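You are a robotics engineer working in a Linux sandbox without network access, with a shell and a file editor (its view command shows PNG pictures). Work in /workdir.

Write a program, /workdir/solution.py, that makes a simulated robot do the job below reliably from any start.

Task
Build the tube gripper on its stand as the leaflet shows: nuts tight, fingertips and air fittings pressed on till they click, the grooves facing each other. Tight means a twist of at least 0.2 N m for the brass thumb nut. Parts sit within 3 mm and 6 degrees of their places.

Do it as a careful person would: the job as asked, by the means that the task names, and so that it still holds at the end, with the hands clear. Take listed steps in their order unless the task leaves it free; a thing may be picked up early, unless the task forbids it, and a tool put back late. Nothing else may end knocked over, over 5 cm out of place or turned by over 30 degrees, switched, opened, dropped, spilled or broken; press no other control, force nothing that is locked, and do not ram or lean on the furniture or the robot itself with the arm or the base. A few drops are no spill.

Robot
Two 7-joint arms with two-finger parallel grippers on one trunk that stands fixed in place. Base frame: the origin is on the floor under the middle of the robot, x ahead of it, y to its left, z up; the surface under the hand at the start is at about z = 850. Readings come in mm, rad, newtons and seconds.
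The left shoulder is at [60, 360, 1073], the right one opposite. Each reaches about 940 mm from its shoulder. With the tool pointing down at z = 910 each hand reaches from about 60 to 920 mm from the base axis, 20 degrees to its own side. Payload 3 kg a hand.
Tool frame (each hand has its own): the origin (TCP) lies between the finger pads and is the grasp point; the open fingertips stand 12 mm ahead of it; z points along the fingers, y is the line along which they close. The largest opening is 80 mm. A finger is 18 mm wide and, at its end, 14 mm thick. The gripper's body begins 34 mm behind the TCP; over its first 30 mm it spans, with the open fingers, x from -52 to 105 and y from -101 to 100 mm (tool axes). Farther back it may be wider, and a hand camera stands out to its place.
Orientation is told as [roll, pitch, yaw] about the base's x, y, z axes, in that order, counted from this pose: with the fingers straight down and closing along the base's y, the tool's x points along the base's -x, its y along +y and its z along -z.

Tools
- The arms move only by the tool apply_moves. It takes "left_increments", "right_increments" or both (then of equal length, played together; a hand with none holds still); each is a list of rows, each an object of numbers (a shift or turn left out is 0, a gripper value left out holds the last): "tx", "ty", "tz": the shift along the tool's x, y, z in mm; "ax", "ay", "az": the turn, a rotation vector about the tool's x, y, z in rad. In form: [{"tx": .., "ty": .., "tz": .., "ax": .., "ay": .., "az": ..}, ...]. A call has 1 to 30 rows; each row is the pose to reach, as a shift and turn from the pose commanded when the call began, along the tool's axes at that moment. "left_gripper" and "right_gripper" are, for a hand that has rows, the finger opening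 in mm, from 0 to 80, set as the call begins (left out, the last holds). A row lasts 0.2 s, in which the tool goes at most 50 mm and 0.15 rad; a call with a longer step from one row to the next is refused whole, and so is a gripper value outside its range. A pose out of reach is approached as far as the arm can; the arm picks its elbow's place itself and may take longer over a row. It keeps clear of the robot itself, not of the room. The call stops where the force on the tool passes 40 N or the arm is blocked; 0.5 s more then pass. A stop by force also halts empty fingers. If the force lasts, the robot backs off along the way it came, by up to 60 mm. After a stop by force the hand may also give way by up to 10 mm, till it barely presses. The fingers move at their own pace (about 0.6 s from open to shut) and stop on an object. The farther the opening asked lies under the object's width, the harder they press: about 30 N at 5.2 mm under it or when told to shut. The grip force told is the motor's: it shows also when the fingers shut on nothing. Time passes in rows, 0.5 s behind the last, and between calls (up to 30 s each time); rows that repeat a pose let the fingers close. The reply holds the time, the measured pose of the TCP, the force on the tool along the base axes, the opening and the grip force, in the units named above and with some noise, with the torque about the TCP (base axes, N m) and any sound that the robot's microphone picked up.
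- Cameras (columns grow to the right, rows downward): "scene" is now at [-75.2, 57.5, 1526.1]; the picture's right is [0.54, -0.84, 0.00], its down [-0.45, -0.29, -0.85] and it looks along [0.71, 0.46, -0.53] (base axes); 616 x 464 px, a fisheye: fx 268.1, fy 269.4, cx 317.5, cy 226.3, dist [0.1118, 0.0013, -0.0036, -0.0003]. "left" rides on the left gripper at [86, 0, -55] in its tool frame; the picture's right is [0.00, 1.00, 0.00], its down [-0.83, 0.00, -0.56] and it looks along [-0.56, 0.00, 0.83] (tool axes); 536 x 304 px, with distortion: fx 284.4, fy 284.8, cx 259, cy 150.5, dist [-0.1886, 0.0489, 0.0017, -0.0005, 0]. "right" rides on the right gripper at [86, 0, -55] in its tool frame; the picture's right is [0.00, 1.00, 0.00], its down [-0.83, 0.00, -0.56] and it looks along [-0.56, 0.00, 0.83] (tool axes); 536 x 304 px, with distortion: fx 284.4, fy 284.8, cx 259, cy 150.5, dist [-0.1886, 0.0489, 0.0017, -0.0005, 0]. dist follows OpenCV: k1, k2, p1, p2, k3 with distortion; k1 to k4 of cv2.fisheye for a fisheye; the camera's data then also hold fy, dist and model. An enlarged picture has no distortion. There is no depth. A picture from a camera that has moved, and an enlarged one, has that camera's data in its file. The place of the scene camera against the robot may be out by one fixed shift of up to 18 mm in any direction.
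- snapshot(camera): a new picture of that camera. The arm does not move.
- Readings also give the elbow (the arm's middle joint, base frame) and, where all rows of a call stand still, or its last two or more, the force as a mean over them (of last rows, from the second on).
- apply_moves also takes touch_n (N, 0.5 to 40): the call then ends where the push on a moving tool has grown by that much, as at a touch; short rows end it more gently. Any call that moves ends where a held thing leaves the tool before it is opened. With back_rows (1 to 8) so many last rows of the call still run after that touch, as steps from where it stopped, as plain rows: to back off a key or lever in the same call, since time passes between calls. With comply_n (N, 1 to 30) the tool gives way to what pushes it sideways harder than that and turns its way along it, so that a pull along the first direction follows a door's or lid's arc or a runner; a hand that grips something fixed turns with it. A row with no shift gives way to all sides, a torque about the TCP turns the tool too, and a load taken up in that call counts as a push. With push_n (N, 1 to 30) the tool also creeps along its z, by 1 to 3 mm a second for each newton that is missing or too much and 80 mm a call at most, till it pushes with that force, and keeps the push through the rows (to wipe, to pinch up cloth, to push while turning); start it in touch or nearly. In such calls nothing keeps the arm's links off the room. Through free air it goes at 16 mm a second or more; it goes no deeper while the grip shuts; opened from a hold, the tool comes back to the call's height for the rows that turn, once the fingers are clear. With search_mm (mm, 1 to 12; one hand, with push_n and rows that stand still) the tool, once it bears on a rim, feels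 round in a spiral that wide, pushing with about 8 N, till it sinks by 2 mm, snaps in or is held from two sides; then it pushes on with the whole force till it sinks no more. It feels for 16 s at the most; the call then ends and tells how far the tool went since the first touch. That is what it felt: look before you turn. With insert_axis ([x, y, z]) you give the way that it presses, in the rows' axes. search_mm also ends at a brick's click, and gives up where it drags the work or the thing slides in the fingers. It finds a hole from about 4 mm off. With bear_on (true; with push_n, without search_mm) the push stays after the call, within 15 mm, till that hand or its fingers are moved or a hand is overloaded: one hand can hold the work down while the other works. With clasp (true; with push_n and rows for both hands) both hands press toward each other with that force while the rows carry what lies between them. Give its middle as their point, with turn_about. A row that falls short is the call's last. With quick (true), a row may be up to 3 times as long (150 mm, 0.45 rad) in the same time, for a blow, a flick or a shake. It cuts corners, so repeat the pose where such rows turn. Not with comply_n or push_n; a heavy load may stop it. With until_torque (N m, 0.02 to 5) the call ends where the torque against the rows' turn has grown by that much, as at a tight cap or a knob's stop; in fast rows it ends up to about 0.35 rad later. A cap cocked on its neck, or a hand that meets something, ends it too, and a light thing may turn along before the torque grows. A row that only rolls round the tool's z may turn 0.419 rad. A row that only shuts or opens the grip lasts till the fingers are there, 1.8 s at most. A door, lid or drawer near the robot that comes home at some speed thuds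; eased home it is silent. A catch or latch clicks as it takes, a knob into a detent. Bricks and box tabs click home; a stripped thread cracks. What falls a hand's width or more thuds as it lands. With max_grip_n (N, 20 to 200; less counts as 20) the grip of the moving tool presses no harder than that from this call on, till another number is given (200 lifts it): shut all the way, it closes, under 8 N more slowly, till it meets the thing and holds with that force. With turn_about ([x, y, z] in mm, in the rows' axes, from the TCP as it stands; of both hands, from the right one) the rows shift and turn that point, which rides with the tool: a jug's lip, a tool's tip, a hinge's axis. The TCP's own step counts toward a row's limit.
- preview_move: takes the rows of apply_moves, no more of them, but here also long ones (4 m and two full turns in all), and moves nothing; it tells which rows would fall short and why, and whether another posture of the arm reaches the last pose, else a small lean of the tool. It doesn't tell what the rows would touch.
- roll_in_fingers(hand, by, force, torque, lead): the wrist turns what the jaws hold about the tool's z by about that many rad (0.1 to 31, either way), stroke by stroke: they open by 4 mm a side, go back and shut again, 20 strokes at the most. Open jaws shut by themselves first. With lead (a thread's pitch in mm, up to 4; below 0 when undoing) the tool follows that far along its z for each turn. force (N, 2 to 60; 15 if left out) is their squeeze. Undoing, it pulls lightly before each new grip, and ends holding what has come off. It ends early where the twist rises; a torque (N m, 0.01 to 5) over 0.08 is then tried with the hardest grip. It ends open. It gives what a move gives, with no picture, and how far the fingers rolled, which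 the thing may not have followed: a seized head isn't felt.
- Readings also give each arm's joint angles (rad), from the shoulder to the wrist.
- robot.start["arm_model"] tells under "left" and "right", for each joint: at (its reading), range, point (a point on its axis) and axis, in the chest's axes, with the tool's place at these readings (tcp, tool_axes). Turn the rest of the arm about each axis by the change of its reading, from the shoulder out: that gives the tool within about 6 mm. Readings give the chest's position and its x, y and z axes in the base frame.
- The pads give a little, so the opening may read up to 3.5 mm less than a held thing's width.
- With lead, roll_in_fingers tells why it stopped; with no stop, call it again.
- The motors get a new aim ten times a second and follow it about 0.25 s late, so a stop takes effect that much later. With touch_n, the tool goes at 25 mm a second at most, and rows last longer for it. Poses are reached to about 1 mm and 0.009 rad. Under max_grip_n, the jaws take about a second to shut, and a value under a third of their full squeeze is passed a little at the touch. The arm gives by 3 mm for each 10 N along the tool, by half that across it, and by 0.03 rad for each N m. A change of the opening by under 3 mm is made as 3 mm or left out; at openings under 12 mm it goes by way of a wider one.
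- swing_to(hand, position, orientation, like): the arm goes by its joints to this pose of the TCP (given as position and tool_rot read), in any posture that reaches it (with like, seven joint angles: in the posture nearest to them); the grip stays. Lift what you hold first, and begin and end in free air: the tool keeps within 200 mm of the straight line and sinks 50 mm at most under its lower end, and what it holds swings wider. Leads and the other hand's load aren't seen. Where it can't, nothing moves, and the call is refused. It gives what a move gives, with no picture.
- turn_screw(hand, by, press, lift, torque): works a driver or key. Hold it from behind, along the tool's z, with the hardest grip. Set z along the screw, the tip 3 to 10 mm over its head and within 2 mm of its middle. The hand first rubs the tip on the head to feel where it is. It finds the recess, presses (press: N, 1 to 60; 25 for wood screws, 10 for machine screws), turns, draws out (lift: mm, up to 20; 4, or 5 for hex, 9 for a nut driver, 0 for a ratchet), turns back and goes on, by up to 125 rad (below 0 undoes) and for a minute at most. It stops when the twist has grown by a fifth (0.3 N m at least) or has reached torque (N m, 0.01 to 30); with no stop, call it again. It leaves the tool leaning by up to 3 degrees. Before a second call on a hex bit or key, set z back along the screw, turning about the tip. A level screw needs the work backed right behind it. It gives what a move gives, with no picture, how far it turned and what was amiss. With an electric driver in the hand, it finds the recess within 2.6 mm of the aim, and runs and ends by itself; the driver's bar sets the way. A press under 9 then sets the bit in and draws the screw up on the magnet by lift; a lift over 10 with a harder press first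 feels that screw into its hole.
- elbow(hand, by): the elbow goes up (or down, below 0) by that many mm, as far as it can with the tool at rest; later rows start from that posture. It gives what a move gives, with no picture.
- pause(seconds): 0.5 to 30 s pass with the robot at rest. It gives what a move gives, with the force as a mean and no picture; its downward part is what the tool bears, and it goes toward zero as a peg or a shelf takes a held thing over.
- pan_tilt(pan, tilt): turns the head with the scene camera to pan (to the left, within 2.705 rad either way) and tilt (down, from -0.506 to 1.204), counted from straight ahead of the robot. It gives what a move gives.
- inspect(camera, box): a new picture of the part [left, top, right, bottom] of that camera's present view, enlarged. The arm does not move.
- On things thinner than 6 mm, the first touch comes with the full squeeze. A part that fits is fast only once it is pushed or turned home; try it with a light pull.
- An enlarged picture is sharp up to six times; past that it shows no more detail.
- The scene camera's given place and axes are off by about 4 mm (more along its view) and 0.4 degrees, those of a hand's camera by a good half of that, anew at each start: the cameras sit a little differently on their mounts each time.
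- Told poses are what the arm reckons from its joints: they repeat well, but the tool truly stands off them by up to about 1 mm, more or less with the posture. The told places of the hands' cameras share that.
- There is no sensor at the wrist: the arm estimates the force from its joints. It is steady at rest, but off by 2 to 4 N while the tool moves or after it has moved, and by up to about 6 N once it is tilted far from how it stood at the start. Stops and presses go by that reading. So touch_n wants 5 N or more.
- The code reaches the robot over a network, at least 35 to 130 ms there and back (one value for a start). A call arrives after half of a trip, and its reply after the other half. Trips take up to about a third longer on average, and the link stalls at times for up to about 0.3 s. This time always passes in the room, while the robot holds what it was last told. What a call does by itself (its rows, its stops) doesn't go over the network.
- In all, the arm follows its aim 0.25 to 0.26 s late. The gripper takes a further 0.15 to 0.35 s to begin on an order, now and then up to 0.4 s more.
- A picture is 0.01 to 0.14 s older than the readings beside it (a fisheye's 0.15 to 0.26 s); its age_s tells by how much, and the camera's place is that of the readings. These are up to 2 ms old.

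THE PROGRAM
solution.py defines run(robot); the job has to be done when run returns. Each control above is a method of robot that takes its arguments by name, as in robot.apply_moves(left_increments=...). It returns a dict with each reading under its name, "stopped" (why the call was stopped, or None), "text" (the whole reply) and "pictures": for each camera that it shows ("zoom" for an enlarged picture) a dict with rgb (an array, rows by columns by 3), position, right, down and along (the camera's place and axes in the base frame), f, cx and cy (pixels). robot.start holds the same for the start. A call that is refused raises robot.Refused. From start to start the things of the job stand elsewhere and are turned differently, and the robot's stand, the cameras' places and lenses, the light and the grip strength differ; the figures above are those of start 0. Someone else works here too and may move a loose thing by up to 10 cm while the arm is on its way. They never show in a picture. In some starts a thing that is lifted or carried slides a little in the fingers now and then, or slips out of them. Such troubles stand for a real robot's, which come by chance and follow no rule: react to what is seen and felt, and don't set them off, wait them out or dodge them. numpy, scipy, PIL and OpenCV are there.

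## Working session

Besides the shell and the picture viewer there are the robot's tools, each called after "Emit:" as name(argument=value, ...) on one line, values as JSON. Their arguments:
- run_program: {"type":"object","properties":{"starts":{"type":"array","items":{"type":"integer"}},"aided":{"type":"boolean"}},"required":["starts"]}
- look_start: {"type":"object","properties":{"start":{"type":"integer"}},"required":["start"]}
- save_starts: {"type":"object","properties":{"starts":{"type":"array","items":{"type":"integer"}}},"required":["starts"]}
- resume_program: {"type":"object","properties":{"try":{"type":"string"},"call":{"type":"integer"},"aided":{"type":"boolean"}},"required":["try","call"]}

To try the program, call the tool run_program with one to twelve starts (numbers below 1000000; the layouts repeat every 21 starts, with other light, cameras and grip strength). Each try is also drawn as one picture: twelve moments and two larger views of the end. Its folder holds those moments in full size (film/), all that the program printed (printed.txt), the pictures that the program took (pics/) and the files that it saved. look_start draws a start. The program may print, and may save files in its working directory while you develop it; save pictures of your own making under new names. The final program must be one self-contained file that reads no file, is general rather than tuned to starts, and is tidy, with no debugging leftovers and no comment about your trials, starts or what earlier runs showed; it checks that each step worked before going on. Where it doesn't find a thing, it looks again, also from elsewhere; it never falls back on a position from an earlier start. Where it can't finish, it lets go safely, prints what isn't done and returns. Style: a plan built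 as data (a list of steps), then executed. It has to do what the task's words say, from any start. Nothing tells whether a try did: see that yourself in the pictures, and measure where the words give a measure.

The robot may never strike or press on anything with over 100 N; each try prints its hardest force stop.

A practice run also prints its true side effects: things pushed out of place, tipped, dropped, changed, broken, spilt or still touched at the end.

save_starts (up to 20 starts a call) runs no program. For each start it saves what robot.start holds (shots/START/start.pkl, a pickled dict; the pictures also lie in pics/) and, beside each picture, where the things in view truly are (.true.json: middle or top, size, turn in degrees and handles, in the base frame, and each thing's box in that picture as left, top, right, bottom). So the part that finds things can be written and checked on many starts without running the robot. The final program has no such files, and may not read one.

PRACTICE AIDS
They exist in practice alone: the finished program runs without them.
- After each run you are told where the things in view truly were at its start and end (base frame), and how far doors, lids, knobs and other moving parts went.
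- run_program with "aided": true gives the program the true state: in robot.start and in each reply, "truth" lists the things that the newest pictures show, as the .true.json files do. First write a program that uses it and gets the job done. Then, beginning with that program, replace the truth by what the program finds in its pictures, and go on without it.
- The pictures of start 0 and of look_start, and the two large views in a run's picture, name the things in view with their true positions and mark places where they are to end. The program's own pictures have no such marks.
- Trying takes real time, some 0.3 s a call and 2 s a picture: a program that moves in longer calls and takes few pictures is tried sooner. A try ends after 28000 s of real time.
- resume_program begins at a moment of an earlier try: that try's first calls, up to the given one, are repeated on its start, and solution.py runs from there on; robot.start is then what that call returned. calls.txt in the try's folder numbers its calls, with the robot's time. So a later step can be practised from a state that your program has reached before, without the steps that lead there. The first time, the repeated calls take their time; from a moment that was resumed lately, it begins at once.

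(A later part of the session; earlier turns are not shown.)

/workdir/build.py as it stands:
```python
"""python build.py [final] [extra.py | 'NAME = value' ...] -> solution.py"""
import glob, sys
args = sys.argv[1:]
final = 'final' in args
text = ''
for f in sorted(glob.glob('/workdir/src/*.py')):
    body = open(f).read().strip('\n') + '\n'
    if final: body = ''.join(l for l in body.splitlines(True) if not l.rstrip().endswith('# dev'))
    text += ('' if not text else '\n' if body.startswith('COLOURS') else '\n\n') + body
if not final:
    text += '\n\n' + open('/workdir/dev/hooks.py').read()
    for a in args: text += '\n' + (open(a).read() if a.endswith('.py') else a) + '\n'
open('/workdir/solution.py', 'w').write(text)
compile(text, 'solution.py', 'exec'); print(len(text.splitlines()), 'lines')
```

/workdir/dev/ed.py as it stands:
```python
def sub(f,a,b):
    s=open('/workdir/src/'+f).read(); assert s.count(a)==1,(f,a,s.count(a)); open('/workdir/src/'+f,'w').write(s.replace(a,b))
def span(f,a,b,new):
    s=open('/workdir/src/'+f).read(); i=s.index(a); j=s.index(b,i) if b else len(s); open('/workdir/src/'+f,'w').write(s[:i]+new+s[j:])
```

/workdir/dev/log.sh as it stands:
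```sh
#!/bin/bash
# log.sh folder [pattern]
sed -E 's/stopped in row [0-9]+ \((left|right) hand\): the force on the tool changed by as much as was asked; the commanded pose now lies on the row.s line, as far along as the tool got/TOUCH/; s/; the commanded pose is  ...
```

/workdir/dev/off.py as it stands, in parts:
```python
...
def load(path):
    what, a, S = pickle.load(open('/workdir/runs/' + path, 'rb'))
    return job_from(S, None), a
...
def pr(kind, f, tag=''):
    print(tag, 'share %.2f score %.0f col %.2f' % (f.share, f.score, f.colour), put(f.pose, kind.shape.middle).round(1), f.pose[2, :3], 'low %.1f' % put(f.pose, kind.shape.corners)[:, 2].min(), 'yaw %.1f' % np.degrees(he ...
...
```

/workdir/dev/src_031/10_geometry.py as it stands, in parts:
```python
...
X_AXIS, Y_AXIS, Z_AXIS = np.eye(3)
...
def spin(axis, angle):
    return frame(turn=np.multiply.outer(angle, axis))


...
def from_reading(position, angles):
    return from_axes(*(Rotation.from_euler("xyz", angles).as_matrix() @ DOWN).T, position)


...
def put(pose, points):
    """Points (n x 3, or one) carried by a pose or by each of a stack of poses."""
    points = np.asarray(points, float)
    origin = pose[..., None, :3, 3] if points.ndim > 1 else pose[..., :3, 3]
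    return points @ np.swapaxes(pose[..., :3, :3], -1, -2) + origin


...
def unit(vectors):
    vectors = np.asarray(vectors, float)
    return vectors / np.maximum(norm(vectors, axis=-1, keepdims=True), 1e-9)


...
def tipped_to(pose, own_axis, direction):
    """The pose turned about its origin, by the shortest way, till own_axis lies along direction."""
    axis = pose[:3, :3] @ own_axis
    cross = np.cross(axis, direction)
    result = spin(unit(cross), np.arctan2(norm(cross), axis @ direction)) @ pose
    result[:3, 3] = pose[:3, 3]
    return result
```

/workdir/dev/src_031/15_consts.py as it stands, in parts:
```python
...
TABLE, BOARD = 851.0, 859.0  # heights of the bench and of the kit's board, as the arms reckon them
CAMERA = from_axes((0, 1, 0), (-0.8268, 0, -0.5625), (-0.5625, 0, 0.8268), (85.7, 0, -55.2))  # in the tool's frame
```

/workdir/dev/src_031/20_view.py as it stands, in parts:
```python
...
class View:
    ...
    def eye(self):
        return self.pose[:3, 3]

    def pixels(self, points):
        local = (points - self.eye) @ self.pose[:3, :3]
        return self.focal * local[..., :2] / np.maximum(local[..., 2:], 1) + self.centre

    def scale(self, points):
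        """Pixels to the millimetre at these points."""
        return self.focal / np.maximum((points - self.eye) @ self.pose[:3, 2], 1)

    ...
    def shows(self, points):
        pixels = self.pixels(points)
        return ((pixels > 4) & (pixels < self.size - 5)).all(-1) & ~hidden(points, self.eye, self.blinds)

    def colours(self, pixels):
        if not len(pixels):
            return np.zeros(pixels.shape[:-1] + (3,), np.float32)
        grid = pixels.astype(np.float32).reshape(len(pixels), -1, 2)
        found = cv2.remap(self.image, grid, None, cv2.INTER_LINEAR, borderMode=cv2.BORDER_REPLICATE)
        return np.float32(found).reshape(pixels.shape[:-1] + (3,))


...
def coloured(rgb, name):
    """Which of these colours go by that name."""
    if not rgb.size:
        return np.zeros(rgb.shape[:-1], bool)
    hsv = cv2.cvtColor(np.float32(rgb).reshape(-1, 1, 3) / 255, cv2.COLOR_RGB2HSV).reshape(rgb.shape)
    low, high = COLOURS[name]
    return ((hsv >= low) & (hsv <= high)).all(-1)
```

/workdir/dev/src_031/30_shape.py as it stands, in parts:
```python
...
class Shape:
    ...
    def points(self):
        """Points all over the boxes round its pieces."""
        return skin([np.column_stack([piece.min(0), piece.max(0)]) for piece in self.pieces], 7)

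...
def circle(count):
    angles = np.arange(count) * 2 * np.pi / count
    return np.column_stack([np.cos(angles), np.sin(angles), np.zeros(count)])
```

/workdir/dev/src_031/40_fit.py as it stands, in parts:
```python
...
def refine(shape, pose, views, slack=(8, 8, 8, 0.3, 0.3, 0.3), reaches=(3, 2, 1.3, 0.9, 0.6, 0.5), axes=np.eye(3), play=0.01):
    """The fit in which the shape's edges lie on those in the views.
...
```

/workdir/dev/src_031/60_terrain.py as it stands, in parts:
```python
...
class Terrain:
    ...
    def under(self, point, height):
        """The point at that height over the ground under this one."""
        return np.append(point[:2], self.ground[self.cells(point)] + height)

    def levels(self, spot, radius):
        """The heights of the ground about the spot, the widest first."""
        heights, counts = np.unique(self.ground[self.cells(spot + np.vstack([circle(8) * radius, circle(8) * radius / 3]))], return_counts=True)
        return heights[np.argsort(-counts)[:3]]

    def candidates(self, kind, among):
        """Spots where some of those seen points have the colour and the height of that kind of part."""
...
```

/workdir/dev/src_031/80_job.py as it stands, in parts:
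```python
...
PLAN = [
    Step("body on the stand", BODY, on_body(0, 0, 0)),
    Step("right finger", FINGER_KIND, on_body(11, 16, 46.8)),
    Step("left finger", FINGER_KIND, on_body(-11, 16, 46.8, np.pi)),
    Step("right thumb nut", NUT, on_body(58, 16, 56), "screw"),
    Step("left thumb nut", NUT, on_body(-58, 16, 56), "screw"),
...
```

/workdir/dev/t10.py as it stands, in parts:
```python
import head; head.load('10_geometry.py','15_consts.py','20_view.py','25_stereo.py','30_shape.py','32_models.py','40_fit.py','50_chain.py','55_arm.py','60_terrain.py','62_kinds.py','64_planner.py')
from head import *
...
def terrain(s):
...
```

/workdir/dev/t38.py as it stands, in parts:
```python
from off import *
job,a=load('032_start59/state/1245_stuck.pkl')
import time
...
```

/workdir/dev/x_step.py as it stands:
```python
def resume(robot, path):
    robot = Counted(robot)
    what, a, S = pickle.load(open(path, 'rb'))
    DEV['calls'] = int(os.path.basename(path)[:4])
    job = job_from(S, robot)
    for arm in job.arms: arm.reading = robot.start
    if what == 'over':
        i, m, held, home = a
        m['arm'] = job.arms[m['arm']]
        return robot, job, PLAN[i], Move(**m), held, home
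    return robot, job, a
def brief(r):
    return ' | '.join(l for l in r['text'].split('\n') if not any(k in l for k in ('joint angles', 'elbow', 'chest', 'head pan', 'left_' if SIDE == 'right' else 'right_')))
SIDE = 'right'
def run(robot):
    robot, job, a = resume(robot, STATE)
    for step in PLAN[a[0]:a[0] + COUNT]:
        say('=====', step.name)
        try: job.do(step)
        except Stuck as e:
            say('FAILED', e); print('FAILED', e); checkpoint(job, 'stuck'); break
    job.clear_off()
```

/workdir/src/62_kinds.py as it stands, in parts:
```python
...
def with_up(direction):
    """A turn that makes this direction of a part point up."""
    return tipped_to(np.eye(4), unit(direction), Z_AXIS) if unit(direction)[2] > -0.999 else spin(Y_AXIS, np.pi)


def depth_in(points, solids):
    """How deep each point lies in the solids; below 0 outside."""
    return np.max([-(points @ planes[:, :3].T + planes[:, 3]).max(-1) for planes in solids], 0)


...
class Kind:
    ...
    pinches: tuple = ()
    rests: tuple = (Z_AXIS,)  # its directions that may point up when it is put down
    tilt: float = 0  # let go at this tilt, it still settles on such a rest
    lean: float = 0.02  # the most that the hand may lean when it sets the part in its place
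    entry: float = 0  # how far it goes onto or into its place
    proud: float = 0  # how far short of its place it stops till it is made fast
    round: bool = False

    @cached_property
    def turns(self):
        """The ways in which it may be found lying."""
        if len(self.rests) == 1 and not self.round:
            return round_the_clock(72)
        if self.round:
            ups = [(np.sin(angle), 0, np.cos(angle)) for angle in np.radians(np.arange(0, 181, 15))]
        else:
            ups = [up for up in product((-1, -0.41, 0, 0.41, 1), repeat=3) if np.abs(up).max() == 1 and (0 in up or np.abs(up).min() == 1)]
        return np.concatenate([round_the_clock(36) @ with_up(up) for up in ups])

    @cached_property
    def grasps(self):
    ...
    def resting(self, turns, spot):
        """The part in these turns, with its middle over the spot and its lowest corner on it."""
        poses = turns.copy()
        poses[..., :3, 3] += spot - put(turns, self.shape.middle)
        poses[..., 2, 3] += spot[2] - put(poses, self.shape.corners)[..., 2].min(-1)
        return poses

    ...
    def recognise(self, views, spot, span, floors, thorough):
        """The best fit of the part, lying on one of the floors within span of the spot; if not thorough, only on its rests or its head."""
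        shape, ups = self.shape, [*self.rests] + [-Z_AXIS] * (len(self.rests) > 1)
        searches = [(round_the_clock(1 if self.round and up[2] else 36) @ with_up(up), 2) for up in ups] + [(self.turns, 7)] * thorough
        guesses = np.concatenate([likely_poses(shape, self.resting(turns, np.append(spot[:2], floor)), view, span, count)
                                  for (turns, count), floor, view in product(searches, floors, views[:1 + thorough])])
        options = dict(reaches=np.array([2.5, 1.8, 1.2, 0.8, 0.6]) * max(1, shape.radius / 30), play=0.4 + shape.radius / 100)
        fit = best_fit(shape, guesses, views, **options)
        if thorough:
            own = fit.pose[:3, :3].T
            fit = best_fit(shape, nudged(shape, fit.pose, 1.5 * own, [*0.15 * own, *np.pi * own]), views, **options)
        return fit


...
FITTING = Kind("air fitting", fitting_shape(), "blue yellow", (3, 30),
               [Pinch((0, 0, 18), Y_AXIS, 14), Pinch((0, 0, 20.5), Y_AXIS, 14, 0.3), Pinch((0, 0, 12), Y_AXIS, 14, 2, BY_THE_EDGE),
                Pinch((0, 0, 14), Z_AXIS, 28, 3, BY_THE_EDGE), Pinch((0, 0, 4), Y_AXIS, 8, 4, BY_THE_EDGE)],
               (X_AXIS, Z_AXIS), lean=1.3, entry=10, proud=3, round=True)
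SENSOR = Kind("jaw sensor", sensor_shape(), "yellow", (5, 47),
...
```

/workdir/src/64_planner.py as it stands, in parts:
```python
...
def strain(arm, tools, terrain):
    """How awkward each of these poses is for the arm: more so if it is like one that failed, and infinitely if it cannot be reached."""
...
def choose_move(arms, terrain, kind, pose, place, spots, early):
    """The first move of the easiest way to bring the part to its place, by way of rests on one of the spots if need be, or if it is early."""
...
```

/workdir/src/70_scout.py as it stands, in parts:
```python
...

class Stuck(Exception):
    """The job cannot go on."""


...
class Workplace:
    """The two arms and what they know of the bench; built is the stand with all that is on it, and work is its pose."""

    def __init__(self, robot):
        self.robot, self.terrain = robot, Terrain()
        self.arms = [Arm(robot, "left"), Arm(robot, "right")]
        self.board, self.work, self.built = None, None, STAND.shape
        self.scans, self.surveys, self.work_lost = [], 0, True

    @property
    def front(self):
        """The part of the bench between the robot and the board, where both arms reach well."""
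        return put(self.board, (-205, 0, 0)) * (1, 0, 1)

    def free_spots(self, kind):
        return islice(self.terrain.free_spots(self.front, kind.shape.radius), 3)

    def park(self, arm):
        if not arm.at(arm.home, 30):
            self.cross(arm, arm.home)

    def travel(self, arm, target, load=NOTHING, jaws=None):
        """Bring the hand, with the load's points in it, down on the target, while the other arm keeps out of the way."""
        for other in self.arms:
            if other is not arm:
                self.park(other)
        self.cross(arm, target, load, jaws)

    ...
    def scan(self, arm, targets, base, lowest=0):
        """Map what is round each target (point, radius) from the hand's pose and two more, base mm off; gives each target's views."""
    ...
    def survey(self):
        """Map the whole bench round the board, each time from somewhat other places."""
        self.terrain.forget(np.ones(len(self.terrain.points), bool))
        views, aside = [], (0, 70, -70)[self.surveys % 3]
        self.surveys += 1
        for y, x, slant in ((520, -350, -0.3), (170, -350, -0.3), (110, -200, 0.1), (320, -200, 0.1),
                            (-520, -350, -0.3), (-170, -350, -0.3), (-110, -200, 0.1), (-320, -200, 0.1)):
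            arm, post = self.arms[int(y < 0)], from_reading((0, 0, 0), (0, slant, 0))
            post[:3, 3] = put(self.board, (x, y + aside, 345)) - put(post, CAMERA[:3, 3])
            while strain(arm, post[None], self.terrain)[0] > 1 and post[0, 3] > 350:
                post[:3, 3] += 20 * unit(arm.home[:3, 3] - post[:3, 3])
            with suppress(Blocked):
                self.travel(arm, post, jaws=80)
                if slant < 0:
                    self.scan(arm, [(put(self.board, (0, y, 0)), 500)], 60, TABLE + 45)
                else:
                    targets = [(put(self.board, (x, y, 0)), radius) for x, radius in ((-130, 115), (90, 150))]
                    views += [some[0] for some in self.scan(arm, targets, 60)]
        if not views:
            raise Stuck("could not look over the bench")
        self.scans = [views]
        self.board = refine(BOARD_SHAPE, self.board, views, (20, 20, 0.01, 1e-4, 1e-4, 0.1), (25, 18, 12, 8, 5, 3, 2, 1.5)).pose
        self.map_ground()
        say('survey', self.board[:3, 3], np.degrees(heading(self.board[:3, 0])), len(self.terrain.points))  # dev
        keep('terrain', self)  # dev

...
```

```bash
cd /workdir; dev/e.sh <<'EOF'
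sub('62_kinds.py', '''               (X_AXIS, Z_AXIS), lean=1.3, entry=10, proud=3, round=True)''', '''               (X_AXIS,), tilt=0.35, lean=1.3, entry=10, proud=3, round=True)''')
sub('62_kinds.py', '''    @cached_property
    def turns(self):
        """The ways in which it may be found lying."""
        if len(self.rests) == 1 and not self.round:
''', '''    @property
    def tumbles(self):
        return self.round or len(self.rests) > 1

    @cached_property
    def turns(self):
        """The ways in which it may be found lying."""
        if not self.tumbles:
''')
sub('62_kinds.py', '''only on its rests or its head."""
        shape, ups = self.shape, [*self.rests] + [-Z_AXIS] * (len(self.rests) > 1)
''', '''only on its rests and ends."""
        shape, ups = self.shape, np.unique([*self.rests] + [Z_AXIS, -Z_AXIS] * self.tumbles, axis=0)
''')
EOF
python build.py; cd dev; cat > t40.py <<'EOF'
from off import *
import sys,time
def stable(kind):
    c=kind.shape.corners; h=ConvexHull(c)
    # centre of mass from solids by sampling
    lo,hi=c.min(0),c.max(0); P=np.random.default_rng(0).uniform(lo,hi,(20000,3)); com=P[depth_in(P,kind.shape.solids)>0].mean(0)
    ups=[]
    for eq in h.equations:
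        n=eq[:3]; d=-(n@com+eq[3]); foot=com+d*n
        if (h.equations[:,:3]@foot+h.equations[:,3]).max()<1e-3:
            u=-n
            if kind.round: u=np.array([np.hypot(*u[:2]),0,u[2]])
            if all(u@v<0.99 for v in ups): ups.append(u)
    return ups
for path,idx in (('032_start59/state/0157_step.pkl',2),('032_start59/state/0436_step.pkl',4),('032_start59/state/0692_step.pkl',6),('032_start59/state/0880_step.pkl',8),('032_start59/state/0880_step.pkl',9)):
    job,a=load(path); step=PLAN[idx]; kind=step.kind; place=job.work@step.place
    spot=next(job.free_spots(kind))
    for up in stable(kind):
        out=[]
        for yaw in (0,2.0):
            pose=kind.resting((spin(Z_AXIS,yaw)@with_up(up))[None],spot)[0]
            seq=[]
            for _ in range(6):
                m=choose_move(job.arms,job.terrain,kind,pose,place,job.free_spots(kind),False)
                if m is None: seq.append('NONE'); break
                if m.final: seq.append('final'); break
                u=m.target[2,:3]
                r=max([s*r for r in kind.rests for s in ((1,-1) if kind.round and not r[2] else (1,))],key=lambda r:r@u if not kind.round or r[2] else np.hypot(*u[:2]))
                if kind.round and not r[2]: r=unit(u*(1,1,0))
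                pose=kind.resting(tipped_to(m.target,r,Z_AXIS)[None],np.append(put(m.target,kind.shape.middle)[:2],job.terrain.under(m.target[:3,3],0)[2]))[0]
                seq.append(str(u.round(1).tolist()))
            out.append(seq)
        print(kind.name,up.round(2),out,flush=True)
EOF
timeout 570 python t40.py
```

```text
1949 lines
finger [1. 0. 0.] [['[0.2, 0.0, 1.0]', 'final'], ['[0.2, 0.0, 1.0]', 'final']]
finger [-0.01  1.   -0.  ] [['[0.0, 0.2, 1.0]', 'final'], ['[0.0, 0.2, 1.0]', 'final']]
finger [-0. -0.  1.] [['final'], ['final']]
finger [-0.01 -1.    0.  ] [['[0.0, -0.2, 1.0]', 'final'], ['[0.0, -0.2, 1.0]', 'final']]
finger [-0.68  0.   -0.74] [['NONE'], ['NONE']]
thumb nut [ 1.  0. -0.] [['[0.3, 0.0, 0.9]', 'final'], ['[0.3, 0.0, 0.9]', 'final']]
thumb nut [ 0.  0. -1.] [['[0.9, 0.0, -0.3]', '[0.3, 0.0, 0.9]', 'final'], ['[0.9, 0.0, -0.3]', '[0.3, 0.0, 0.9]', 'final']]
thumb nut [0.59 0.   0.8 ] [['final'], ['final']]
thumb nut [0. 0. 1.] [['final'], ['final']]
fingertip [-0. -0.  1.] [['final'], ['final']]
fingertip [-1.  0. -0.] [['[-1.0, 0.0, 0.0]', '[-0.3, 0.0, 0.9]', 'final'], ['[-0.3, 0.0, 0.9]', 'final']]
fingertip [-0.  1.  0.] [['[0.0, 0.3, 0.9]', 'final'], ['[0.0, 0.3, 0.9]', 'final']]
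fingertip [1. 0. 0.] [['[0.3, 0.0, 0.9]', 'final'], ['[0.3, 0.0, 0.9]', 'final']]
fingertip [ 0. -0. -1.] [['[0.9, 0.0, -0.3]', '[0.3, 0.0, 0.9]', 'final'], ['[0.9, 0.0, -0.3]', '[0.3, 0.0, 0.9]', 'final']]
fingertip [-0. -1.  0.] [['[0.0, -0.3, 0.9]', 'final'], ['[0.0, -0.3, 0.9]', 'final']]
air fitting [ 1.  0. -0.] [['final'], ['final']]
air fitting [0. 0. 1.] [['final'], ['final']]
air fitting [ 0.  0. -1.] [['[-0.9, -0.0, -0.3]', 'final'], ['[-0.9, -0.0, -0.3]', 'final']]
jaw sensor [1.   0.   0.04] [['final'], ['final']]
jaw sensor [0. 0. 1.] [['final'], ['final']]
jaw sensor [ 0.  0. -1.] [['[1.0, 0.0, 0.0]', 'final'], ['[1.0, 0.0, 0.0]', 'final']]
```

```bash
cd /workdir; python build.py dev/x_step.py "STATE='/workdir/runs/032_start59/state/0880_step.pkl'" "COUNT=1"
```

```text
1977 lines
```

Emit:
resume_program(try="032_start59", call=1028)

```text
start 59: the program ran to its end; ended at 2119 s after 293 calls; force stops 0; side effects: none; picture: runs/034_start59/film.png
truly, at the start (base frame, mm): service stand middle [741.0, 213.0, 873.0], turned -92.0 degrees; gripper body middle [786.0, 461.0, 891.0], turned 44.0 degrees; gripper finger middle [630.0, 305.0, 885.0], turned 93.0 degrees; jaw sensor middle [742.0, -93.0, 879.0], turned -29.0 degrees; gripper finger middle [585.0, 524.0, 859.0], turned 65.0 degrees; jaw sensor middle [570.0, 86.0, 871.0], turned 26.0 degrees; grooved fingertip middle [728.0, 4.0, 869.0], turned -103.0 degrees; brass thumb nut middle [865.0, -3.0, 863.0], turned -95.0 degrees; air fitting middle [616.0, 21.0, 865.0], turned -164.0 degrees; grooved fingertip middle [762.0, 40.0, 869.0], turned 144.0 degrees; brass thumb nut middle [729.0, 89.0, 866.0], turned -108.0 degrees; air fitting middle [486.0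, -124.0, 857.0], turned 33.0 degrees; gripper kit board middle [733.0, 214.0, 860.0], turned -92.0 degrees
truly, at the end (base frame, mm): service stand middle [741.0, 213.0, 873.0], turned -92.0 degrees; gripper body middle [737.0, 213.0, 908.0], turned -92.0 degrees; gripper finger middle [752.0, 174.0, 949.0], turned -91.0 degrees; jaw sensor middle [742.0, -93.0, 879.0], turned -29.0 degrees; gripper finger middle [754.0, 251.0, 949.0], turned 89.0 degrees; jaw sensor middle [570.0, 86.0, 871.0], turned 26.0 degrees; grooved fingertip middle [754.0, 226.0, 975.0], turned 88.0 degrees; air fitting middle [711.0, 196.0, 898.0], turned 179.0 degrees; grooved fingertip middle [753.0, 199.0, 975.0], turned -91.0 degrees; brass thumb nut middle [751.0, 155.0, 939.0], turned -102.0 degrees; air fitting middle [521.0, 14.0, 864.0], turned 99.0 degrees; blank tube middle [621.0, 676.0, 905.0], turned -90.0 degrees; sample tube middle [621.0, 728.0, 905.0], turned -90.0 degrees
FAILED found no air fitting that a hand could take
```

```bash
cd /workdir; python build.py; W=200 dev/log.sh 034_start59 | head -50; ls runs/034_start59/state
```

```text
1949 lines
 880 0s ===== left air fitting
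 880 0s likely air fitting [(0.27, [736.0, -91.0]), (0.07, [966.0, 639.0]), (0.03, [976.0, 615.0]), (0.03, [916.0, 138.0])]
 891 1696s examine right air fitting 0.42 score 2 col 0.08 at [748. -94. 871.8] up [-0.09 0.04 1. ] low 857.6 UNSURE
 891 1696s likely air fitting [(0.68, [745.0, -93.0]), (0.07, [966.0, 639.0]), (0.03, [900.0, 74.0]), (0.03, [976.0, 615.0])]
 901 1715s examine right air fitting 0.46 score 6 col 0.08 at [736.9 -90.2 874.9] up [0.1 -0.01 1. ] low 860.7 UNSURE
 908 1726s likely air fitting [(0.29, [862.0, 102.0]), (0.07, [966.0, 639.0]), (0.03, [976.0, 615.0]), (0.02, [703.0, 531.0])]
 922 1755s examine left air fitting 0.29 score -13 col 0.01 at [864.6 122.6 863.9] up [0.54 -0.07 0.84] low 850.6 UNSURE
 922 1755s likely air fitting [(0.07, [966.0, 639.0]), (0.03, [976.0, 615.0]), (0.02, [703.0, 531.0]), (0.01, [917.0, 181.0])]
 958 1807s swung left [-0.21 -0.58 -0.07 2.3 -0.04 1.42 -0.26]
 990 1836s survey [731.94 215.27 859. ] -2.06 93989
 990 1836s likely air fitting [(0.1, [738.0, -95.0]), (0.09, [919.0, 187.0]), (0.07, [861.0, 100.0]), (0.04, [921.0, 141.0])]
 994 1853s swung right [-0.21 -0.58 -0.07 2.3 -0.04 1.42 -0.25]
1006 1868s examine left air fitting 0.49 score 8 col 0.31 at [927.7 197. 868.3] up [0.79 -0.01 -0.62] low 854.8 UNSURE
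1006 1868s likely air fitting [(0.12, [919.0, 128.0]), (0.1, [738.0, -95.0]), (0.06, [861.0, 97.0]), (0.01, [762.0, 254.0])]
1016 1880s examine left air fitting 0.48 score 7 col 0.31 at [934.7 125.3 864.3] up [0.78 0.02 -0.63] low 850.7 UNSURE
1016 1880s likely air fitting [(0.1, [738.0, -95.0]), (0.01, [762.0, 254.0]), (0.01, [707.0, 532.0]), (0.0, [917.0, 189.0])]
1026 1895s examine left air fitting 0.23 score 1 at [751.7 245.5 923.6] up [0.96 0.01 -0.28] low 913.8 UNSURE
1026 1895s likely air fitting [(0.11, [861.0, 110.0]), (0.1, [738.0, -95.0]), (0.01, [762.0, 254.0]), (0.01, [916.0, 167.0])]
1036 1914s examine left air fitting 0.39 score -2 col 0.03 at [926.1 170.8 867.8] up [0.67 -0.01 -0.74] low 853.2 UNSURE
1036 1914s likely air fitting [(0.1, [738.0, -95.0]), (0.01, [762.0, 254.0]), (0.01, [707.0, 532.0]), (0.0, [916.0, 191.0])]
1045 1930s examine left air fitting 0.27 score -15 col 0.01 at [694.3 512.3 858. ] up [0.99 -0.01 0.13] low 850.6 UNSURE
1081 1977s swung left [-0.21 -0.58 -0.07 2.3 -0.04 1.42 -0.26]
1113 2007s survey [731.65 213.67 859. ] -2.01 97483
1113 2007s likely air fitting [(0.19, [752.0, -102.0]), (0.11, [860.0, 101.0]), (0.08, [679.0, 532.0]), (0.07, [918.0, 151.0])]
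1123 2024s examine right air fitting 0.43 score 3 col 0.57 at [741.7 -89.5 873.1] up [0.02 -0.14 -0.99] low 858.4 UNSURE
1123 2024s likely air fitting [(0.63, [743.0, -86.0]), (0.11, [860.0, 101.0]), (0.08, [679.0, 532.0]), (0.07, [918.0, 151.0])]
1129 2045s swung right [-0.2 -0.58 -0.07 2.3 -0.04 1.42 -0.26]
1139 2058s examine left air fitting 0.22 score -20 col 0.01 at [671.1 512. 856.6] up [0.91 0.06 0.42] low 847.7 UNSURE
1139 2058s likely air fitting [(0.63, [743.0, -86.0]), (0.11, [860.0, 101.0]), (0.07, [918.0, 151.0]), (0.01, [970.0, 620.0])]
1148 2074s examine left air fitting 0.35 score -6 col 0.01 at [923.9 165.8 865. ] up [0.66 0.08 -0.75] low 850.5 UNSURE
1148 2074s likely air fitting [(0.63, [743.0, -86.0]), (0.01, [970.0, 620.0]), (0.01, [926.0, 35.0]), (0.0, [915.0, 146.0])]
1158 2089s examine left air fitting 0.50 score 11 col 0.43 at [962.3 629.6 863.4] up [0.77 0.02 0.64] low 852.2 UNSURE
1158 2089s likely air fitting [(0.63, [743.0, -86.0]), (0.01, [926.0, 35.0]), (0.0, [915.0, 146.0]), (0.0, [915.0, 189.0])]
1169 2107s examine left air fitting 0.45 score 6 col 0.01 at [914.6 53.8 859.7] up [0.64 -0.07 -0.76] low 845.1 UNSURE
1169 2107s FAILED found no air fitting that a hand could take
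FAILED found no air fitting that a hand could take
1169_stuck.pkl
```

```bash
cd /workdir/dev; cat > t41.py <<'EOF'
from off import *
for p in ('034_start59/state/1169_stuck.pkl','032_start59/state/1245_stuck.pkl'):
    job,a=load(p); t=job.terrain; kind=FITTING
    near=(norm(t.points[:,:2]-(521,15),axis=1)<20)&(t.points[:,2]>853)
    print(p,near.sum(), [coloured(t.colours[near],c).sum() for c in ('blue','yellow')], np.percentile(t.points[near,2],(10,50,90)) if near.any() else '')
    c=t.candidates(kind,(np.abs(put(inv(job.board), t.points)[:, :2]) < (360, 540)).all(1))
    print([s.round().tolist() for s in c if norm(s[:2]-(521,15))<30])
    for spot in [s for s in c if norm(s[:2]-(521,15))<30]:
        radius=kind.shape.radius
        ring = spot + 0.6 * radius * circle(4)
        scans = [[view for view in views if view.shows(ring).sum() > 2] for views in job.scans]
        views=[v for v in scans if v][-1][:3]
        print(len(views),[round(float(v.scale(spot)),2) for v in views])
        fit = kind.recognise(views, spot, 0.7 * radius + 3, t.levels(spot, radius)[:1], False); pr(kind,fit)
        true=kind.resting(with_up(-Z_AXIS)[None], np.array([521,15.5,851.]))[0]
        pr(kind,refine(kind.shape,true,views),'true')
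        for i,v in enumerate(views):
            px=v.pixels(spot).astype(int); im=v.image[max(px[1]-35,0):px[1]+35,max(px[0]-35,0):px[0]+35]
            cv2.imwrite('/tmp/v_%s_%d.png'%(p[:3],i),cv2.resize(np.uint8(im)[...,::-1],None,fx=5,fy=5))
EOF
python t41.py; cat ../src/25_stereo.py
```

```text
034_start59/state/1169_stuck.pkl 0 [np.int64(0), np.int64(0)] 
[]
032_start59/state/1245_stuck.pkl 238 [np.int64(6), np.int64(88)] [859.3  872.38 878.51]
[[521.0, 15.0, 872.0]]
2 [1.3, 1.29]
 share 0.57 score 20 col 0.30 [520.6  15.4 864.7] [ 0.05 -0.05 -1.  ] low 850.3 yaw 180.0
true share 0.54 score 16 col 0.32 [521.   15.3 864.6] [-0.02 -0.08 -1.  ] low 850.1 yaw -180.0
def neighbours(points, among, reach):
    """How many of those points lie within reach of each of these."""
    return cKDTree(among).query_ball_point(points, reach, return_length=True)


def thinned(points, cell):
    """One of the points for each cell of that size."""
    return points[np.unique(np.round(points / cell), axis=0, return_index=True)[1]]


def cloud_of(views, near, far):
    """Points and colours on the edges seen in the first view, by a sweep of planes from near to far through all views."""
    main, others = views[0], views[1:]
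    corners = np.float32([(0, 0), (1, 0), (1, 1), (0, 1)]) * main.size

    def detail(view):
        tone = np.log(np.float32(view.image) + 25)
        return tone - cv2.GaussianBlur(tone, (0, 0), 2.5)

    def energy(image):
        return cv2.transform(image * image, np.ones((1, 3)))

    own = detail(main)
    strength = cv2.blur(energy(own), (7, 7))
    rows, columns = np.nonzero(energy(own) > np.maximum(2e-3, 0.8 * strength))
    base = max(norm(view.eye - main.eye) for view in others)
    nearness = np.arange(1 / far, 1 / near, 0.6 / (base * main.focal))
    costs = np.zeros((len(nearness), len(rows)), np.float32)
    for view in others:
        other = detail(view)
        for cost, depth in zip(costs, 1 / nearness):
            warp = cv2.getPerspectiveTransform(np.float32(corners), np.float32(view.pixels(main.eye + depth * main.rays(corners))))
            seen = cv2.warpPerspective(other, warp, tuple(main.size), flags=cv2.INTER_LINEAR | cv2.WARP_INVERSE_MAP)
            cost += np.minimum(cv2.blur(energy(seen - own), (7, 7))[rows, columns] / (strength[rows, columns] + 4e-4), 1) / len(others)
    best, index = np.clip(costs.argmin(0), 1, len(nearness) - 2), np.arange(len(rows))
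    before, at, after = (costs[best + step, index] for step in (-1, 0, 1))
    costs[np.clip(best + np.arange(-3, 4)[:, None], 0, len(nearness) - 1), index] = 1
    sure = (at < 0.2) & (at < 0.5 * costs.min(0) - 0.02) & (at < before) & (at < after)
    level = best + 0.5 * (before - after) / np.maximum(before - 2 * at + after, 1e-6)
    points = main.eye + main.rays(np.column_stack([columns, rows])) / np.interp(level, np.arange(len(nearness)), nearness)[:, None]
    sure &= main.shows(points) & (points[:, 2] > TABLE - 10)
    sure[sure] = neighbours(points[sure], points[sure], 5 / main.scale(points[sure])) >= 6
    high = sure & (points[:, 2] > TABLE + 80)
    crowded = neighbours(points[high], points[sure], 20 / main.scale(points[high])) >= 30
    sure[high] = crowded & (neighbours(points[high], thinned(points[sure], 5), 25) >= 6)
    return points[sure], main.image[rows[sure], columns[sure]]
```

```bash
cd /workdir/dev; cat > t42.py <<'EOF'
from off import *
for p in ('034_start59/state/1169_stuck.pkl','032_start59/state/1245_stuck.pkl'):
    job,a=load(p); t=job.terrain
    views=job.scans[0]
    P=np.array([[521,15,865.]])
    print(p,[(bool(v.shows(P)[0]), v.pixels(P[0]).round().tolist(), v.eye.round().tolist()) for v in views])
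    ims=[np.uint8(v.image)[...,::-1].copy() for v in views]
    for im,v in zip(ims,views): cv2.circle(im,tuple(int(x) for x in v.pixels(P[0])),20,(255,0,255),1)
    ims=[cv2.resize(im,(402,228)) for im in ims]
    cv2.imwrite('/tmp/sv_%s.png'%p[:3],np.vstack([np.hstack(ims[i::2]) for i in (0,1)]))
    # coverage map
    g=np.array([[put(job.board,(x,y,5)) for y in range(540,-541,-30)] for x in range(360,-401,-20)])
    cov=np.sum([v.shows(g.reshape(-1,3)) for v in views],0).reshape(g.shape[:2])
    for x,row in zip(range(360,-401,-20),cov): print('%4d'%x,''.join(str(c) if c else '.' for c in row))
EOF
python t42.py; cat ../src/20_view.py
```

```text
034_start59/state/1169_stuck.pkl [(False, [-149.0, 13.0], [536.0, 262.0, 1205.0]), (False, [-129.0, -173.0], [536.0, 262.0, 1205.0]), (False, [-428.0, 3.0], [543.0, 472.0, 1204.0]), (False, [-415.0, -183.0], [543.0, 472.0, 1204.0]), (True, [136.0, 26.0], [527.0, 41.0, 1202.0]), (False, [164.0, -157.0], [527.0, 41.0, 1202.0]), (True, [402.0, 38.0], [521.0, -169.0, 1205.0]), (False, [439.0, -147.0], [521.0, -169.0, 1205.0])]
 360 1111112222222333333233333322222221111
 340 1111112222222333333233333322222221111
 320 1111111222222333333233333322222211111
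 300 1111111232222222322222232222222111111
 280 .111111112222222322222232222222111111
 260 ..21111113222222422222232222222111111
 240 ..12111112322222232222212222222111111
 220 ..12211112333222133222212222221111111
 200 ...2221111333222133322212222221111111
 180 ...2222111333322133332212222221111111
 160 ...2222111333322133332212222221111111
 140 1..2222211233332123333212222221111111
 120 1..1222211233333323333332222222211111
 100 1111222222233333323333332222222111111
  80 1111222222223333322333332222222111111
  60 1111122333334455433455543333443222222
  40 2223344444456666545666654444443222222
  20 2222344444456666545566654444443222222
   0 2222334444455666445566644444443222222
 -20 2222334444445666444566644444443222222
 -40 2222234444445665444566544444443222222
 -60 2222234444445565444556544444442222222
 -80 2222122333222343333334333322221111111
-100 111111222222233222223322222221111111.
-120 111111222222233222223322222221111111.
-140 111111222222223222222322222221111111.
-160 111111122222223222222322222221111111.
-180 111111122222223222222322222221111111.
-200 111111122222221222222122222221111111.
-220 .111111122111112111111221111111......
-240 .....................................
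-260 .....................................
-280 .....................................
-300 .....................................
-320 .....................................
-340 .....................................
-360 .....................................
-380 .....................................
-400 .....................................
032_start59/state/1245_stuck.pkl [(False, [-147.0, 14.0], [535.0, 262.0, 1205.0]), (False, [-126.0, -172.0], [535.0, 262.0, 1205.0]), (False, [-427.0, 2.0], [543.0, 473.0, 1206.0]), (False, [-413.0, -186.0], [543.0, 473.0, 1206.0]), (True, [138.0, 28.0], [527.0, 40.0, 1203.0]), (False, [168.0, -155.0], [527.0, 40.0, 1203.0]), (True, [403.0, 39.0], [520.0, -170.0, 1204.0]), (False, [440.0, -146.0], [520.0, -169.0, 1204.0])]
 360 1111112222222333333233333322222221111
 340 1111112222222333333233333322222221111
 320 1111111222222333332233333322222211111
 300 1111111222222223322222232222222111111
 280 .111111112222222322222232222222111111
 260 ..21111113222222422222232222222111111
 240 ..12111112322222232222212222222111111
 220 ..12211112332222133222212222221111111
 200 ...2221111333222133322212222221111111
 180 ...2222111333322133332212222221111111
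 160 ...2222111333322123332212222221111111
 140 1..2222211233332123333212222221111111
 120 1..1222211233332223333332222222211111
 100 1111222222233333323333332222222111111
  80 1111222222223333322333332222222111111
  60 1111122233334455433444543333333222222
  40 2222344444456666545666654444443222222
  20 2222344444455666545566654444443222222
   0 2222334444455666444566654444443222222
 -20 2222234444445666444566644444443222222
 -40 2222234444445665444556544444443222222
 -60 2222234444445565444456544444442222222
 -80 2211112333322343333345333332221111111
-100 111111222222233222223322222221111111.
-120 111111222222233222222322222221111111.
-140 111111122222223222222322222221111111.
-160 111111122222223222222322222221111111.
-180 111111122222223222222222222221111111.
-200 .11111112222221222222222222221111111.
-220 .1111111211111122111112221111111.....
-240 .....................................
-260 .....................................
-280 .....................................
-300 .....................................
-320 .....................................
-340 .....................................
-360 .....................................
-380 .....................................
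-400 .....................................
# ---------------------------------------------------------------- pictures

class View:
    """A picture without distortion, its camera's pose, and the solids (the hand's own fingers) that hide part of it."""

    def __init__(self, picture, correction=np.eye(4), blinds=()):
        self.pose = from_axes(picture["right"], picture["down"], picture["along"], picture["position"]) @ correction
        self.focal, self.centre = picture["f"], np.array([picture["cx"], picture["cy"]])
        self.size = np.array(picture["rgb"].shape[1::-1])
        self.image = cv2.GaussianBlur(np.uint8(picture["rgb"]), (0, 0), 0.7)
        self.blinds = blinds

    @property
    def eye(self):
        return self.pose[:3, 3]

    def pixels(self, points):
        local = (points - self.eye) @ self.pose[:3, :3]
        return self.focal * local[..., :2] / np.maximum(local[..., 2:], 1) + self.centre

    def scale(self, points):
        """Pixels to the millimetre at these points."""
        return self.focal / np.maximum((points - self.eye) @ self.pose[:3, 2], 1)

    def rays(self, pixels):
        return (pixels - self.centre) / self.focal @ self.pose[:3, :2].T + self.pose[:3, 2]

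    def on_level(self, pixels, height):
        rays = self.rays(pixels)
        return self.eye + rays * ((height - self.eye[2]) / rays[..., 2])[..., None]

    def shows(self, points):
        pixels = self.pixels(points)
        return ((pixels > 4) & (pixels < self.size - 5)).all(-1) & ~hidden(points, self.eye, self.blinds)

    def colours(self, pixels):
        if not len(pixels):
            return np.zeros(pixels.shape[:-1] + (3,), np.float32)
        grid = pixels.astype(np.float32).reshape(len(pixels), -1, 2)
        found = cv2.remap(self.image, grid, None, cv2.INTER_LINEAR, borderMode=cv2.BORDER_REPLICATE)
        return np.float32(found).reshape(pixels.shape[:-1] + (3,))


def hull(corners):
    """The planes (outward normal, offset) of the convex solid round these corners."""
    planes = ConvexHull(corners).equations
    return planes[np.unique(planes.round(3), axis=0, return_index=True)[1]]


def hidden(points, eye, solids):
    """Which points the eye cannot see because one of the convex solids is in the way; both may be stacked."""
    result = np.zeros(points.shape[:-1], bool)
    for planes in solids:
        here = points @ planes[:, :3].T + planes[:, 3] + 0.1
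        there = (eye @ planes[:, :3].T + planes[:, 3] + 0.1)[..., None, :]
        cut = here / (here - there + 1e-9)
        enters = np.where(here > 0, np.where(there < 0, cut, 2), 0).max(-1)
        leaves = np.where((there > 0) & (here <= 0), cut, 1).min(-1)
        result |= enters < leaves
    return result


def coloured(rgb, name):
    """Which of these colours go by that name."""
    if not rgb.size:
        return np.zeros(rgb.shape[:-1], bool)
    hsv = cv2.cvtColor(np.float32(rgb).reshape(-1, 1, 3) / 255, cv2.COLOR_RGB2HSV).reshape(rgb.shape)
    low, high = COLOURS[name]
    return ((hsv >= low) & (hsv <= high)).all(-1)
```

View /tmp/sv_034.png

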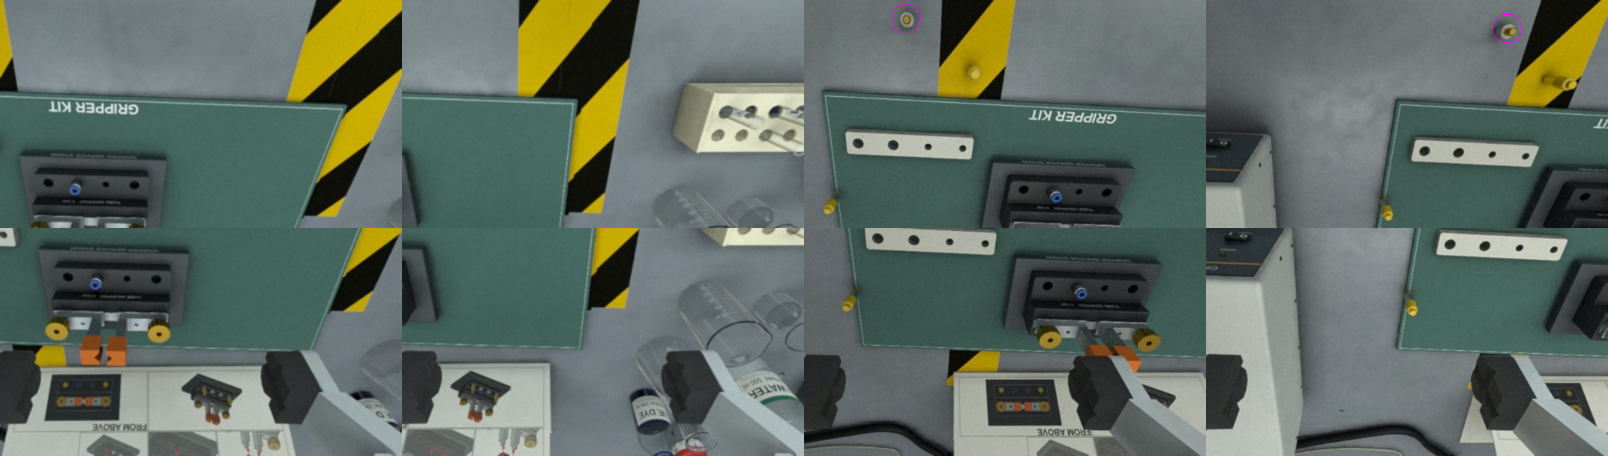

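```bash
cd /workdir; dev/e.sh <<'EOF'
span('70_scout.py', '''        for y, x, slant in ((520, -350, -0.3)''', '''        if not views:
''', '''        for (side, arm), (x, y, slant, sights) in product(zip((1, -1), self.arms), POSTS):
            post = from_reading((0, 0, 0), (0, slant, 0))
            post[:3, 3] = put(self.board, (x, side * y + aside, 345)) - put(post, CAMERA[:3, 3])
            while strain(arm, post[None], self.terrain)[0] > 1 and post[0, 3] > 350:
                post[:3, 3] += 20 * unit(arm.home[:3, 3] - post[:3, 3])
            with suppress(Blocked):
                self.travel(arm, post, jaws=80)
                targets = [(put(self.board, (ahead, side * y, 0)), radius) for ahead, radius in sights]
                if slant < 0:
                    self.scan(arm, targets, 60, TABLE + 45)
                else:
                    views += [some[0] for some in self.scan(arm, targets, 60)]
''')
sub('70_scout.py', '''class Stuck(Exception):
''', '''POSTS = (  # for a survey, on either side: the camera's x and y over the board, the hand's pitch, and the x and radius of each picture
    (-350, 520, -0.3, [(0, 500)]),
    (-350, 170, -0.3, [(0, 500)]),
    (-200, 110, 0.1, [(-130, 115), (90, 150)]),
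    (-200, 320, 0.1, [(-130, 115), (90, 150)]),
    (-250, 205, 0.45, [(-290, 120)]),
)


class Stuck(Exception):
''')
sub('70_scout.py', "< (360, 540)).all(1)", "< (400, 540)).all(1)")
EOF
grep -n "def span" -A8 dev/ed.py; sed -n '/def survey/,/keep(/p' src/70_scout.py; python build.py dev/x_step.py "STATE='/workdir/runs/032_start59/state/0880_step.pkl'" "COUNT=1"
```

```text
3:def span(f,a,b,new):
4-    s=open('/workdir/src/'+f).read(); i=s.index(a); j=s.index(b,i) if b else len(s); open('/workdir/src/'+f,'w').write(s[:i]+new+s[j:])
    def survey(self):
        """Map the whole bench round the board, each time from somewhat other places."""
        self.terrain.forget(np.ones(len(self.terrain.points), bool))
        views, aside = [], (0, 70, -70)[self.surveys % 3]
        self.surveys += 1
        for (side, arm), (x, y, slant, sights) in product(zip((1, -1), self.arms), POSTS):
            post = from_reading((0, 0, 0), (0, slant, 0))
            post[:3, 3] = put(self.board, (x, side * y + aside, 345)) - put(post, CAMERA[:3, 3])
            while strain(arm, post[None], self.terrain)[0] > 1 and post[0, 3] > 350:
                post[:3, 3] += 20 * unit(arm.home[:3, 3] - post[:3, 3])
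            with suppress(Blocked):
                self.travel(arm, post, jaws=80)
                targets = [(put(self.board, (ahead, side * y, 0)), radius) for ahead, radius in sights]
                if slant < 0:
                    self.scan(arm, targets, 60, TABLE + 45)
                else:
                    views += [some[0] for some in self.scan(arm, targets, 60)]
        if not views:
            raise Stuck("could not look over the bench")
        self.scans = [views]
        self.board = refine(BOARD_SHAPE, self.board, views, (20, 20, 0.01, 1e-4, 1e-4, 0.1), (25, 18, 12, 8, 5, 3, 2, 1.5)).pose
        self.map_ground()
        say('survey', self.board[:3, 3], np.degrees(heading(self.board[:3, 0])), len(self.terrain.points))  # dev
        keep('terrain', self)  # dev
1985 lines
```

Emit:
resume_program(try="032_start59", call=1028)

```text
start 59: the program ran to its end; ended at 1931 s after 141 calls; force stops 0; side effects: none; picture: runs/035_start59/film.png
truly, at the start (base frame, mm): service stand middle [741.0, 213.0, 873.0], turned -92.0 degrees; gripper body middle [786.0, 461.0, 891.0], turned 44.0 degrees; gripper finger middle [630.0, 305.0, 885.0], turned 93.0 degrees; jaw sensor middle [742.0, -93.0, 879.0], turned -29.0 degrees; gripper finger middle [585.0, 524.0, 859.0], turned 65.0 degrees; jaw sensor middle [570.0, 86.0, 871.0], turned 26.0 degrees; grooved fingertip middle [728.0, 4.0, 869.0], turned -103.0 degrees; brass thumb nut middle [865.0, -3.0, 863.0], turned -95.0 degrees; air fitting middle [616.0, 21.0, 865.0], turned -164.0 degrees; grooved fingertip middle [762.0, 40.0, 869.0], turned 144.0 degrees; brass thumb nut middle [729.0, 89.0, 866.0], turned -108.0 degrees; air fitting middle [486.0, -124.0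, 857.0], turned 33.0 degrees; gripper kit board middle [733.0, 214.0, 860.0], turned -92.0 degrees
truly, at the end (base frame, mm): service stand middle [741.0, 213.0, 873.0], turned -92.0 degrees; gripper body middle [737.0, 213.0, 908.0], turned -92.0 degrees; gripper finger middle [752.0, 174.0, 949.0], turned -91.0 degrees; jaw sensor middle [742.0, -93.0, 879.0], turned -29.0 degrees; gripper finger middle [754.0, 251.0, 949.0], turned 89.0 degrees; jaw sensor middle [570.0, 86.0, 871.0], turned 26.0 degrees; grooved fingertip middle [754.0, 226.0, 975.0], turned 88.0 degrees; brass thumb nut middle [755.0, 270.0, 939.0], turned 23.0 degrees; air fitting middle [711.0, 196.0, 898.0], turned 179.0 degrees; grooved fingertip middle [753.0, 199.0, 975.0], turned -91.0 degrees; brass thumb nut middle [751.0, 155.0, 939.0], turned -102.0 degrees; air fitting middle [712.0, 232.0, 898.0], turned -34.0 degrees; blank tube middle [621.0, 676.0, 905.0], turned -90.0 degrees; sample tube middle [621.0, 728.0, 905.0], turned -90.0 degrees
```

```bash
cd /workdir; python build.py; W=200 dev/log.sh 035_start59 | head -40
```

```text
1957 lines
 880 0s ===== left air fitting
 880 0s likely air fitting [(0.27, [736.0, -91.0]), (0.07, [966.0, 639.0]), (0.03, [976.0, 615.0]), (0.03, [916.0, 138.0])]
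 891 1697s examine right air fitting 0.45 score 5 col 0.07 at [746.6 -93.7 874.5] up [-0.09 0.02 1. ] low 860.3 UNSURE
 891 1697s likely air fitting [(0.71, [745.0, -93.0]), (0.07, [966.0, 639.0]), (0.03, [976.0, 615.0]), (0.03, [916.0, 138.0])]
 900 1712s examine right air fitting 0.41 score 1 col 0.04 at [731.2 -88.4 863.2] up [-0.08 -0.13 0.99] low 848.9 UNSURE
 907 1722s likely air fitting [(0.41, [524.0, 17.0]), (0.32, [573.0, 86.0]), (0.07, [966.0, 639.0]), (0.03, [916.0, 138.0])]
 920 1747s examine left air fitting 0.85 score 50 col 0.62 at [520.5 15.2 864.3] up [-0. -0.01 -1. ] low 850.3
 920 1747s move left rest width 14 tcp in part [-5.8 0. 11.1] pick [40. -51.] put [-30. -90.] to [526. 13. 866.] up [-0.94 -0. -0.34] cpu 18 mem 161
 923 1757s pregrasp air fitting 0.86 score 43 col 0.20 at [520.5 15.5 864.2] up [-0.01 -0. -1. ] low 850.2 d [0. 0.28 -0.83] [0. -0.1 0.1] deg
 923 1757s ASTRAY (array([520.51, 15.17, 865.03]),)
 933 1769s examine left air fitting 0.85 score 50 col 0.70 at [520.4 15.2 864.3] up [-0. -0.01 -1. ] low 850.3
 933 1769s move left rest width 14 tcp in part [-5.8 0. 11.1] pick [40. -105.] put [-30. -90.] to [526. 13. 866.] up [-0.94 -0. -0.34] cpu 23 mem 173
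 936 1777s pregrasp air fitting 0.85 score 44 col 0.20 at [520.4 15.3 864. ] up [-0.01 0. -1. ] low 849.9 d [-0.02 0.14 -1.08] [-0.1 0.1 -0. ] deg
 936 1777s ASTRAY (array([520.42, 15.19, 865.04]),)
 946 1791s examine left air fitting 0.84 score 49 col 0.66 at [520.6 15.3 864.2] up [0.01 0. -1. ] low 850.2
 946 1791s move right rest width 14 tcp in part [5.2 0. 10.6] pick [-35. 99.] put [35. 45.] to [535. 9. 866.] up [0.94 0. -0.34] cpu 28 mem 176
 953 1810s pregrasp air fitting 0.95 score 62 col 0.86 at [519.5 16.1 864.3] up [0. 0. -1.] low 850.2 d [-1.07 0.74 -0.75] [0.1 0.3 -0.2] deg
 958 1818s descent None [0.68 -0.24 -0.21] gap 12.6 14
 962 1824s in hand air fitting 0.82 score 35 col 0.66 at [525.9 -0.3 876.2] up [0.94 0. -0.34] low 865.6 d [0.18 -0.1 -0.71] [0.1 0.2 -0.4] deg
 970 1840s swung right [-0.2 -0.58 -0.08 2.3 -0.04 1.42 -0.25]
 981 1856s examine left air fitting 0.80 score 46 col 0.84 at [527.1 1. 856.6] up [1. -0. -0.01] low 849.5
 981 1856s move left final width 14 tcp in part [-8.8 0. 24.8] pick [51. -134.] put [-40. -33.] to [712. 235. 884.] up [-0. 0. 1.] cpu 34 mem 178
 984 1865s pregrasp air fitting 0.82 score 42 col 0.86 at [526.9 0.8 857.1] up [-1. -0. -0.01] low 849.9 d [-0.14 -0.17 -1.06] [-0. 0. -0.3] deg
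 989 1871s descent None [0.24 0.06 1.2 ] gap 12.2 14
 993 1882s work 0.72 score 420 at [740. 213.6 923. ] up [-0. 0. 1.] low 859.5 d [-0.29 -1.86 0.49] [-0.1 -0. 1. ] deg
 995 1884s in hand air fitting 0.84 score 39 col 0.52 at [711.2 231.7 918.2] up [-0.02 0. 1. ] low 904.1 d [0.89 -0.32 -0.26] [0.5 0.7 0. ] deg
 995 1884s room -1.18
 999 1890s lower TOUCH [0.37 -0.18 1.19] [-0.7, -2.3, 2.1]
1009 1908s touch left TOUCH [0.37 -0.66 -2.2 ] slant 20.05 heading 180.0 2.3
1010 1910s push [0. 0.2 -0.1] [0.5, -0.1, 6.1] None
1011 1911s push [0.1 0. -0.2] [0.4, 0.6, 10.0] None
1012 1912s push [0.2 0. -0.2] [0.4, 0.0, 13.6] None
1013 1913s push [-0.2 -0.1 -0.3] [2.2, -0.3, 17.5] None
1014 1914s push [0.4 -0.3 -0.4] [1.1, -0.1, 21.6] None
1015 1916s SOUND heard: snap 'snap'
1015 1916s push [0.3 0. -1.3] [1.2, 1.8, 24.4] snap
1021 1931s swung left [-0.21 -0.58 -0.07 2.3 -0.04 1.42 -0.26]
```

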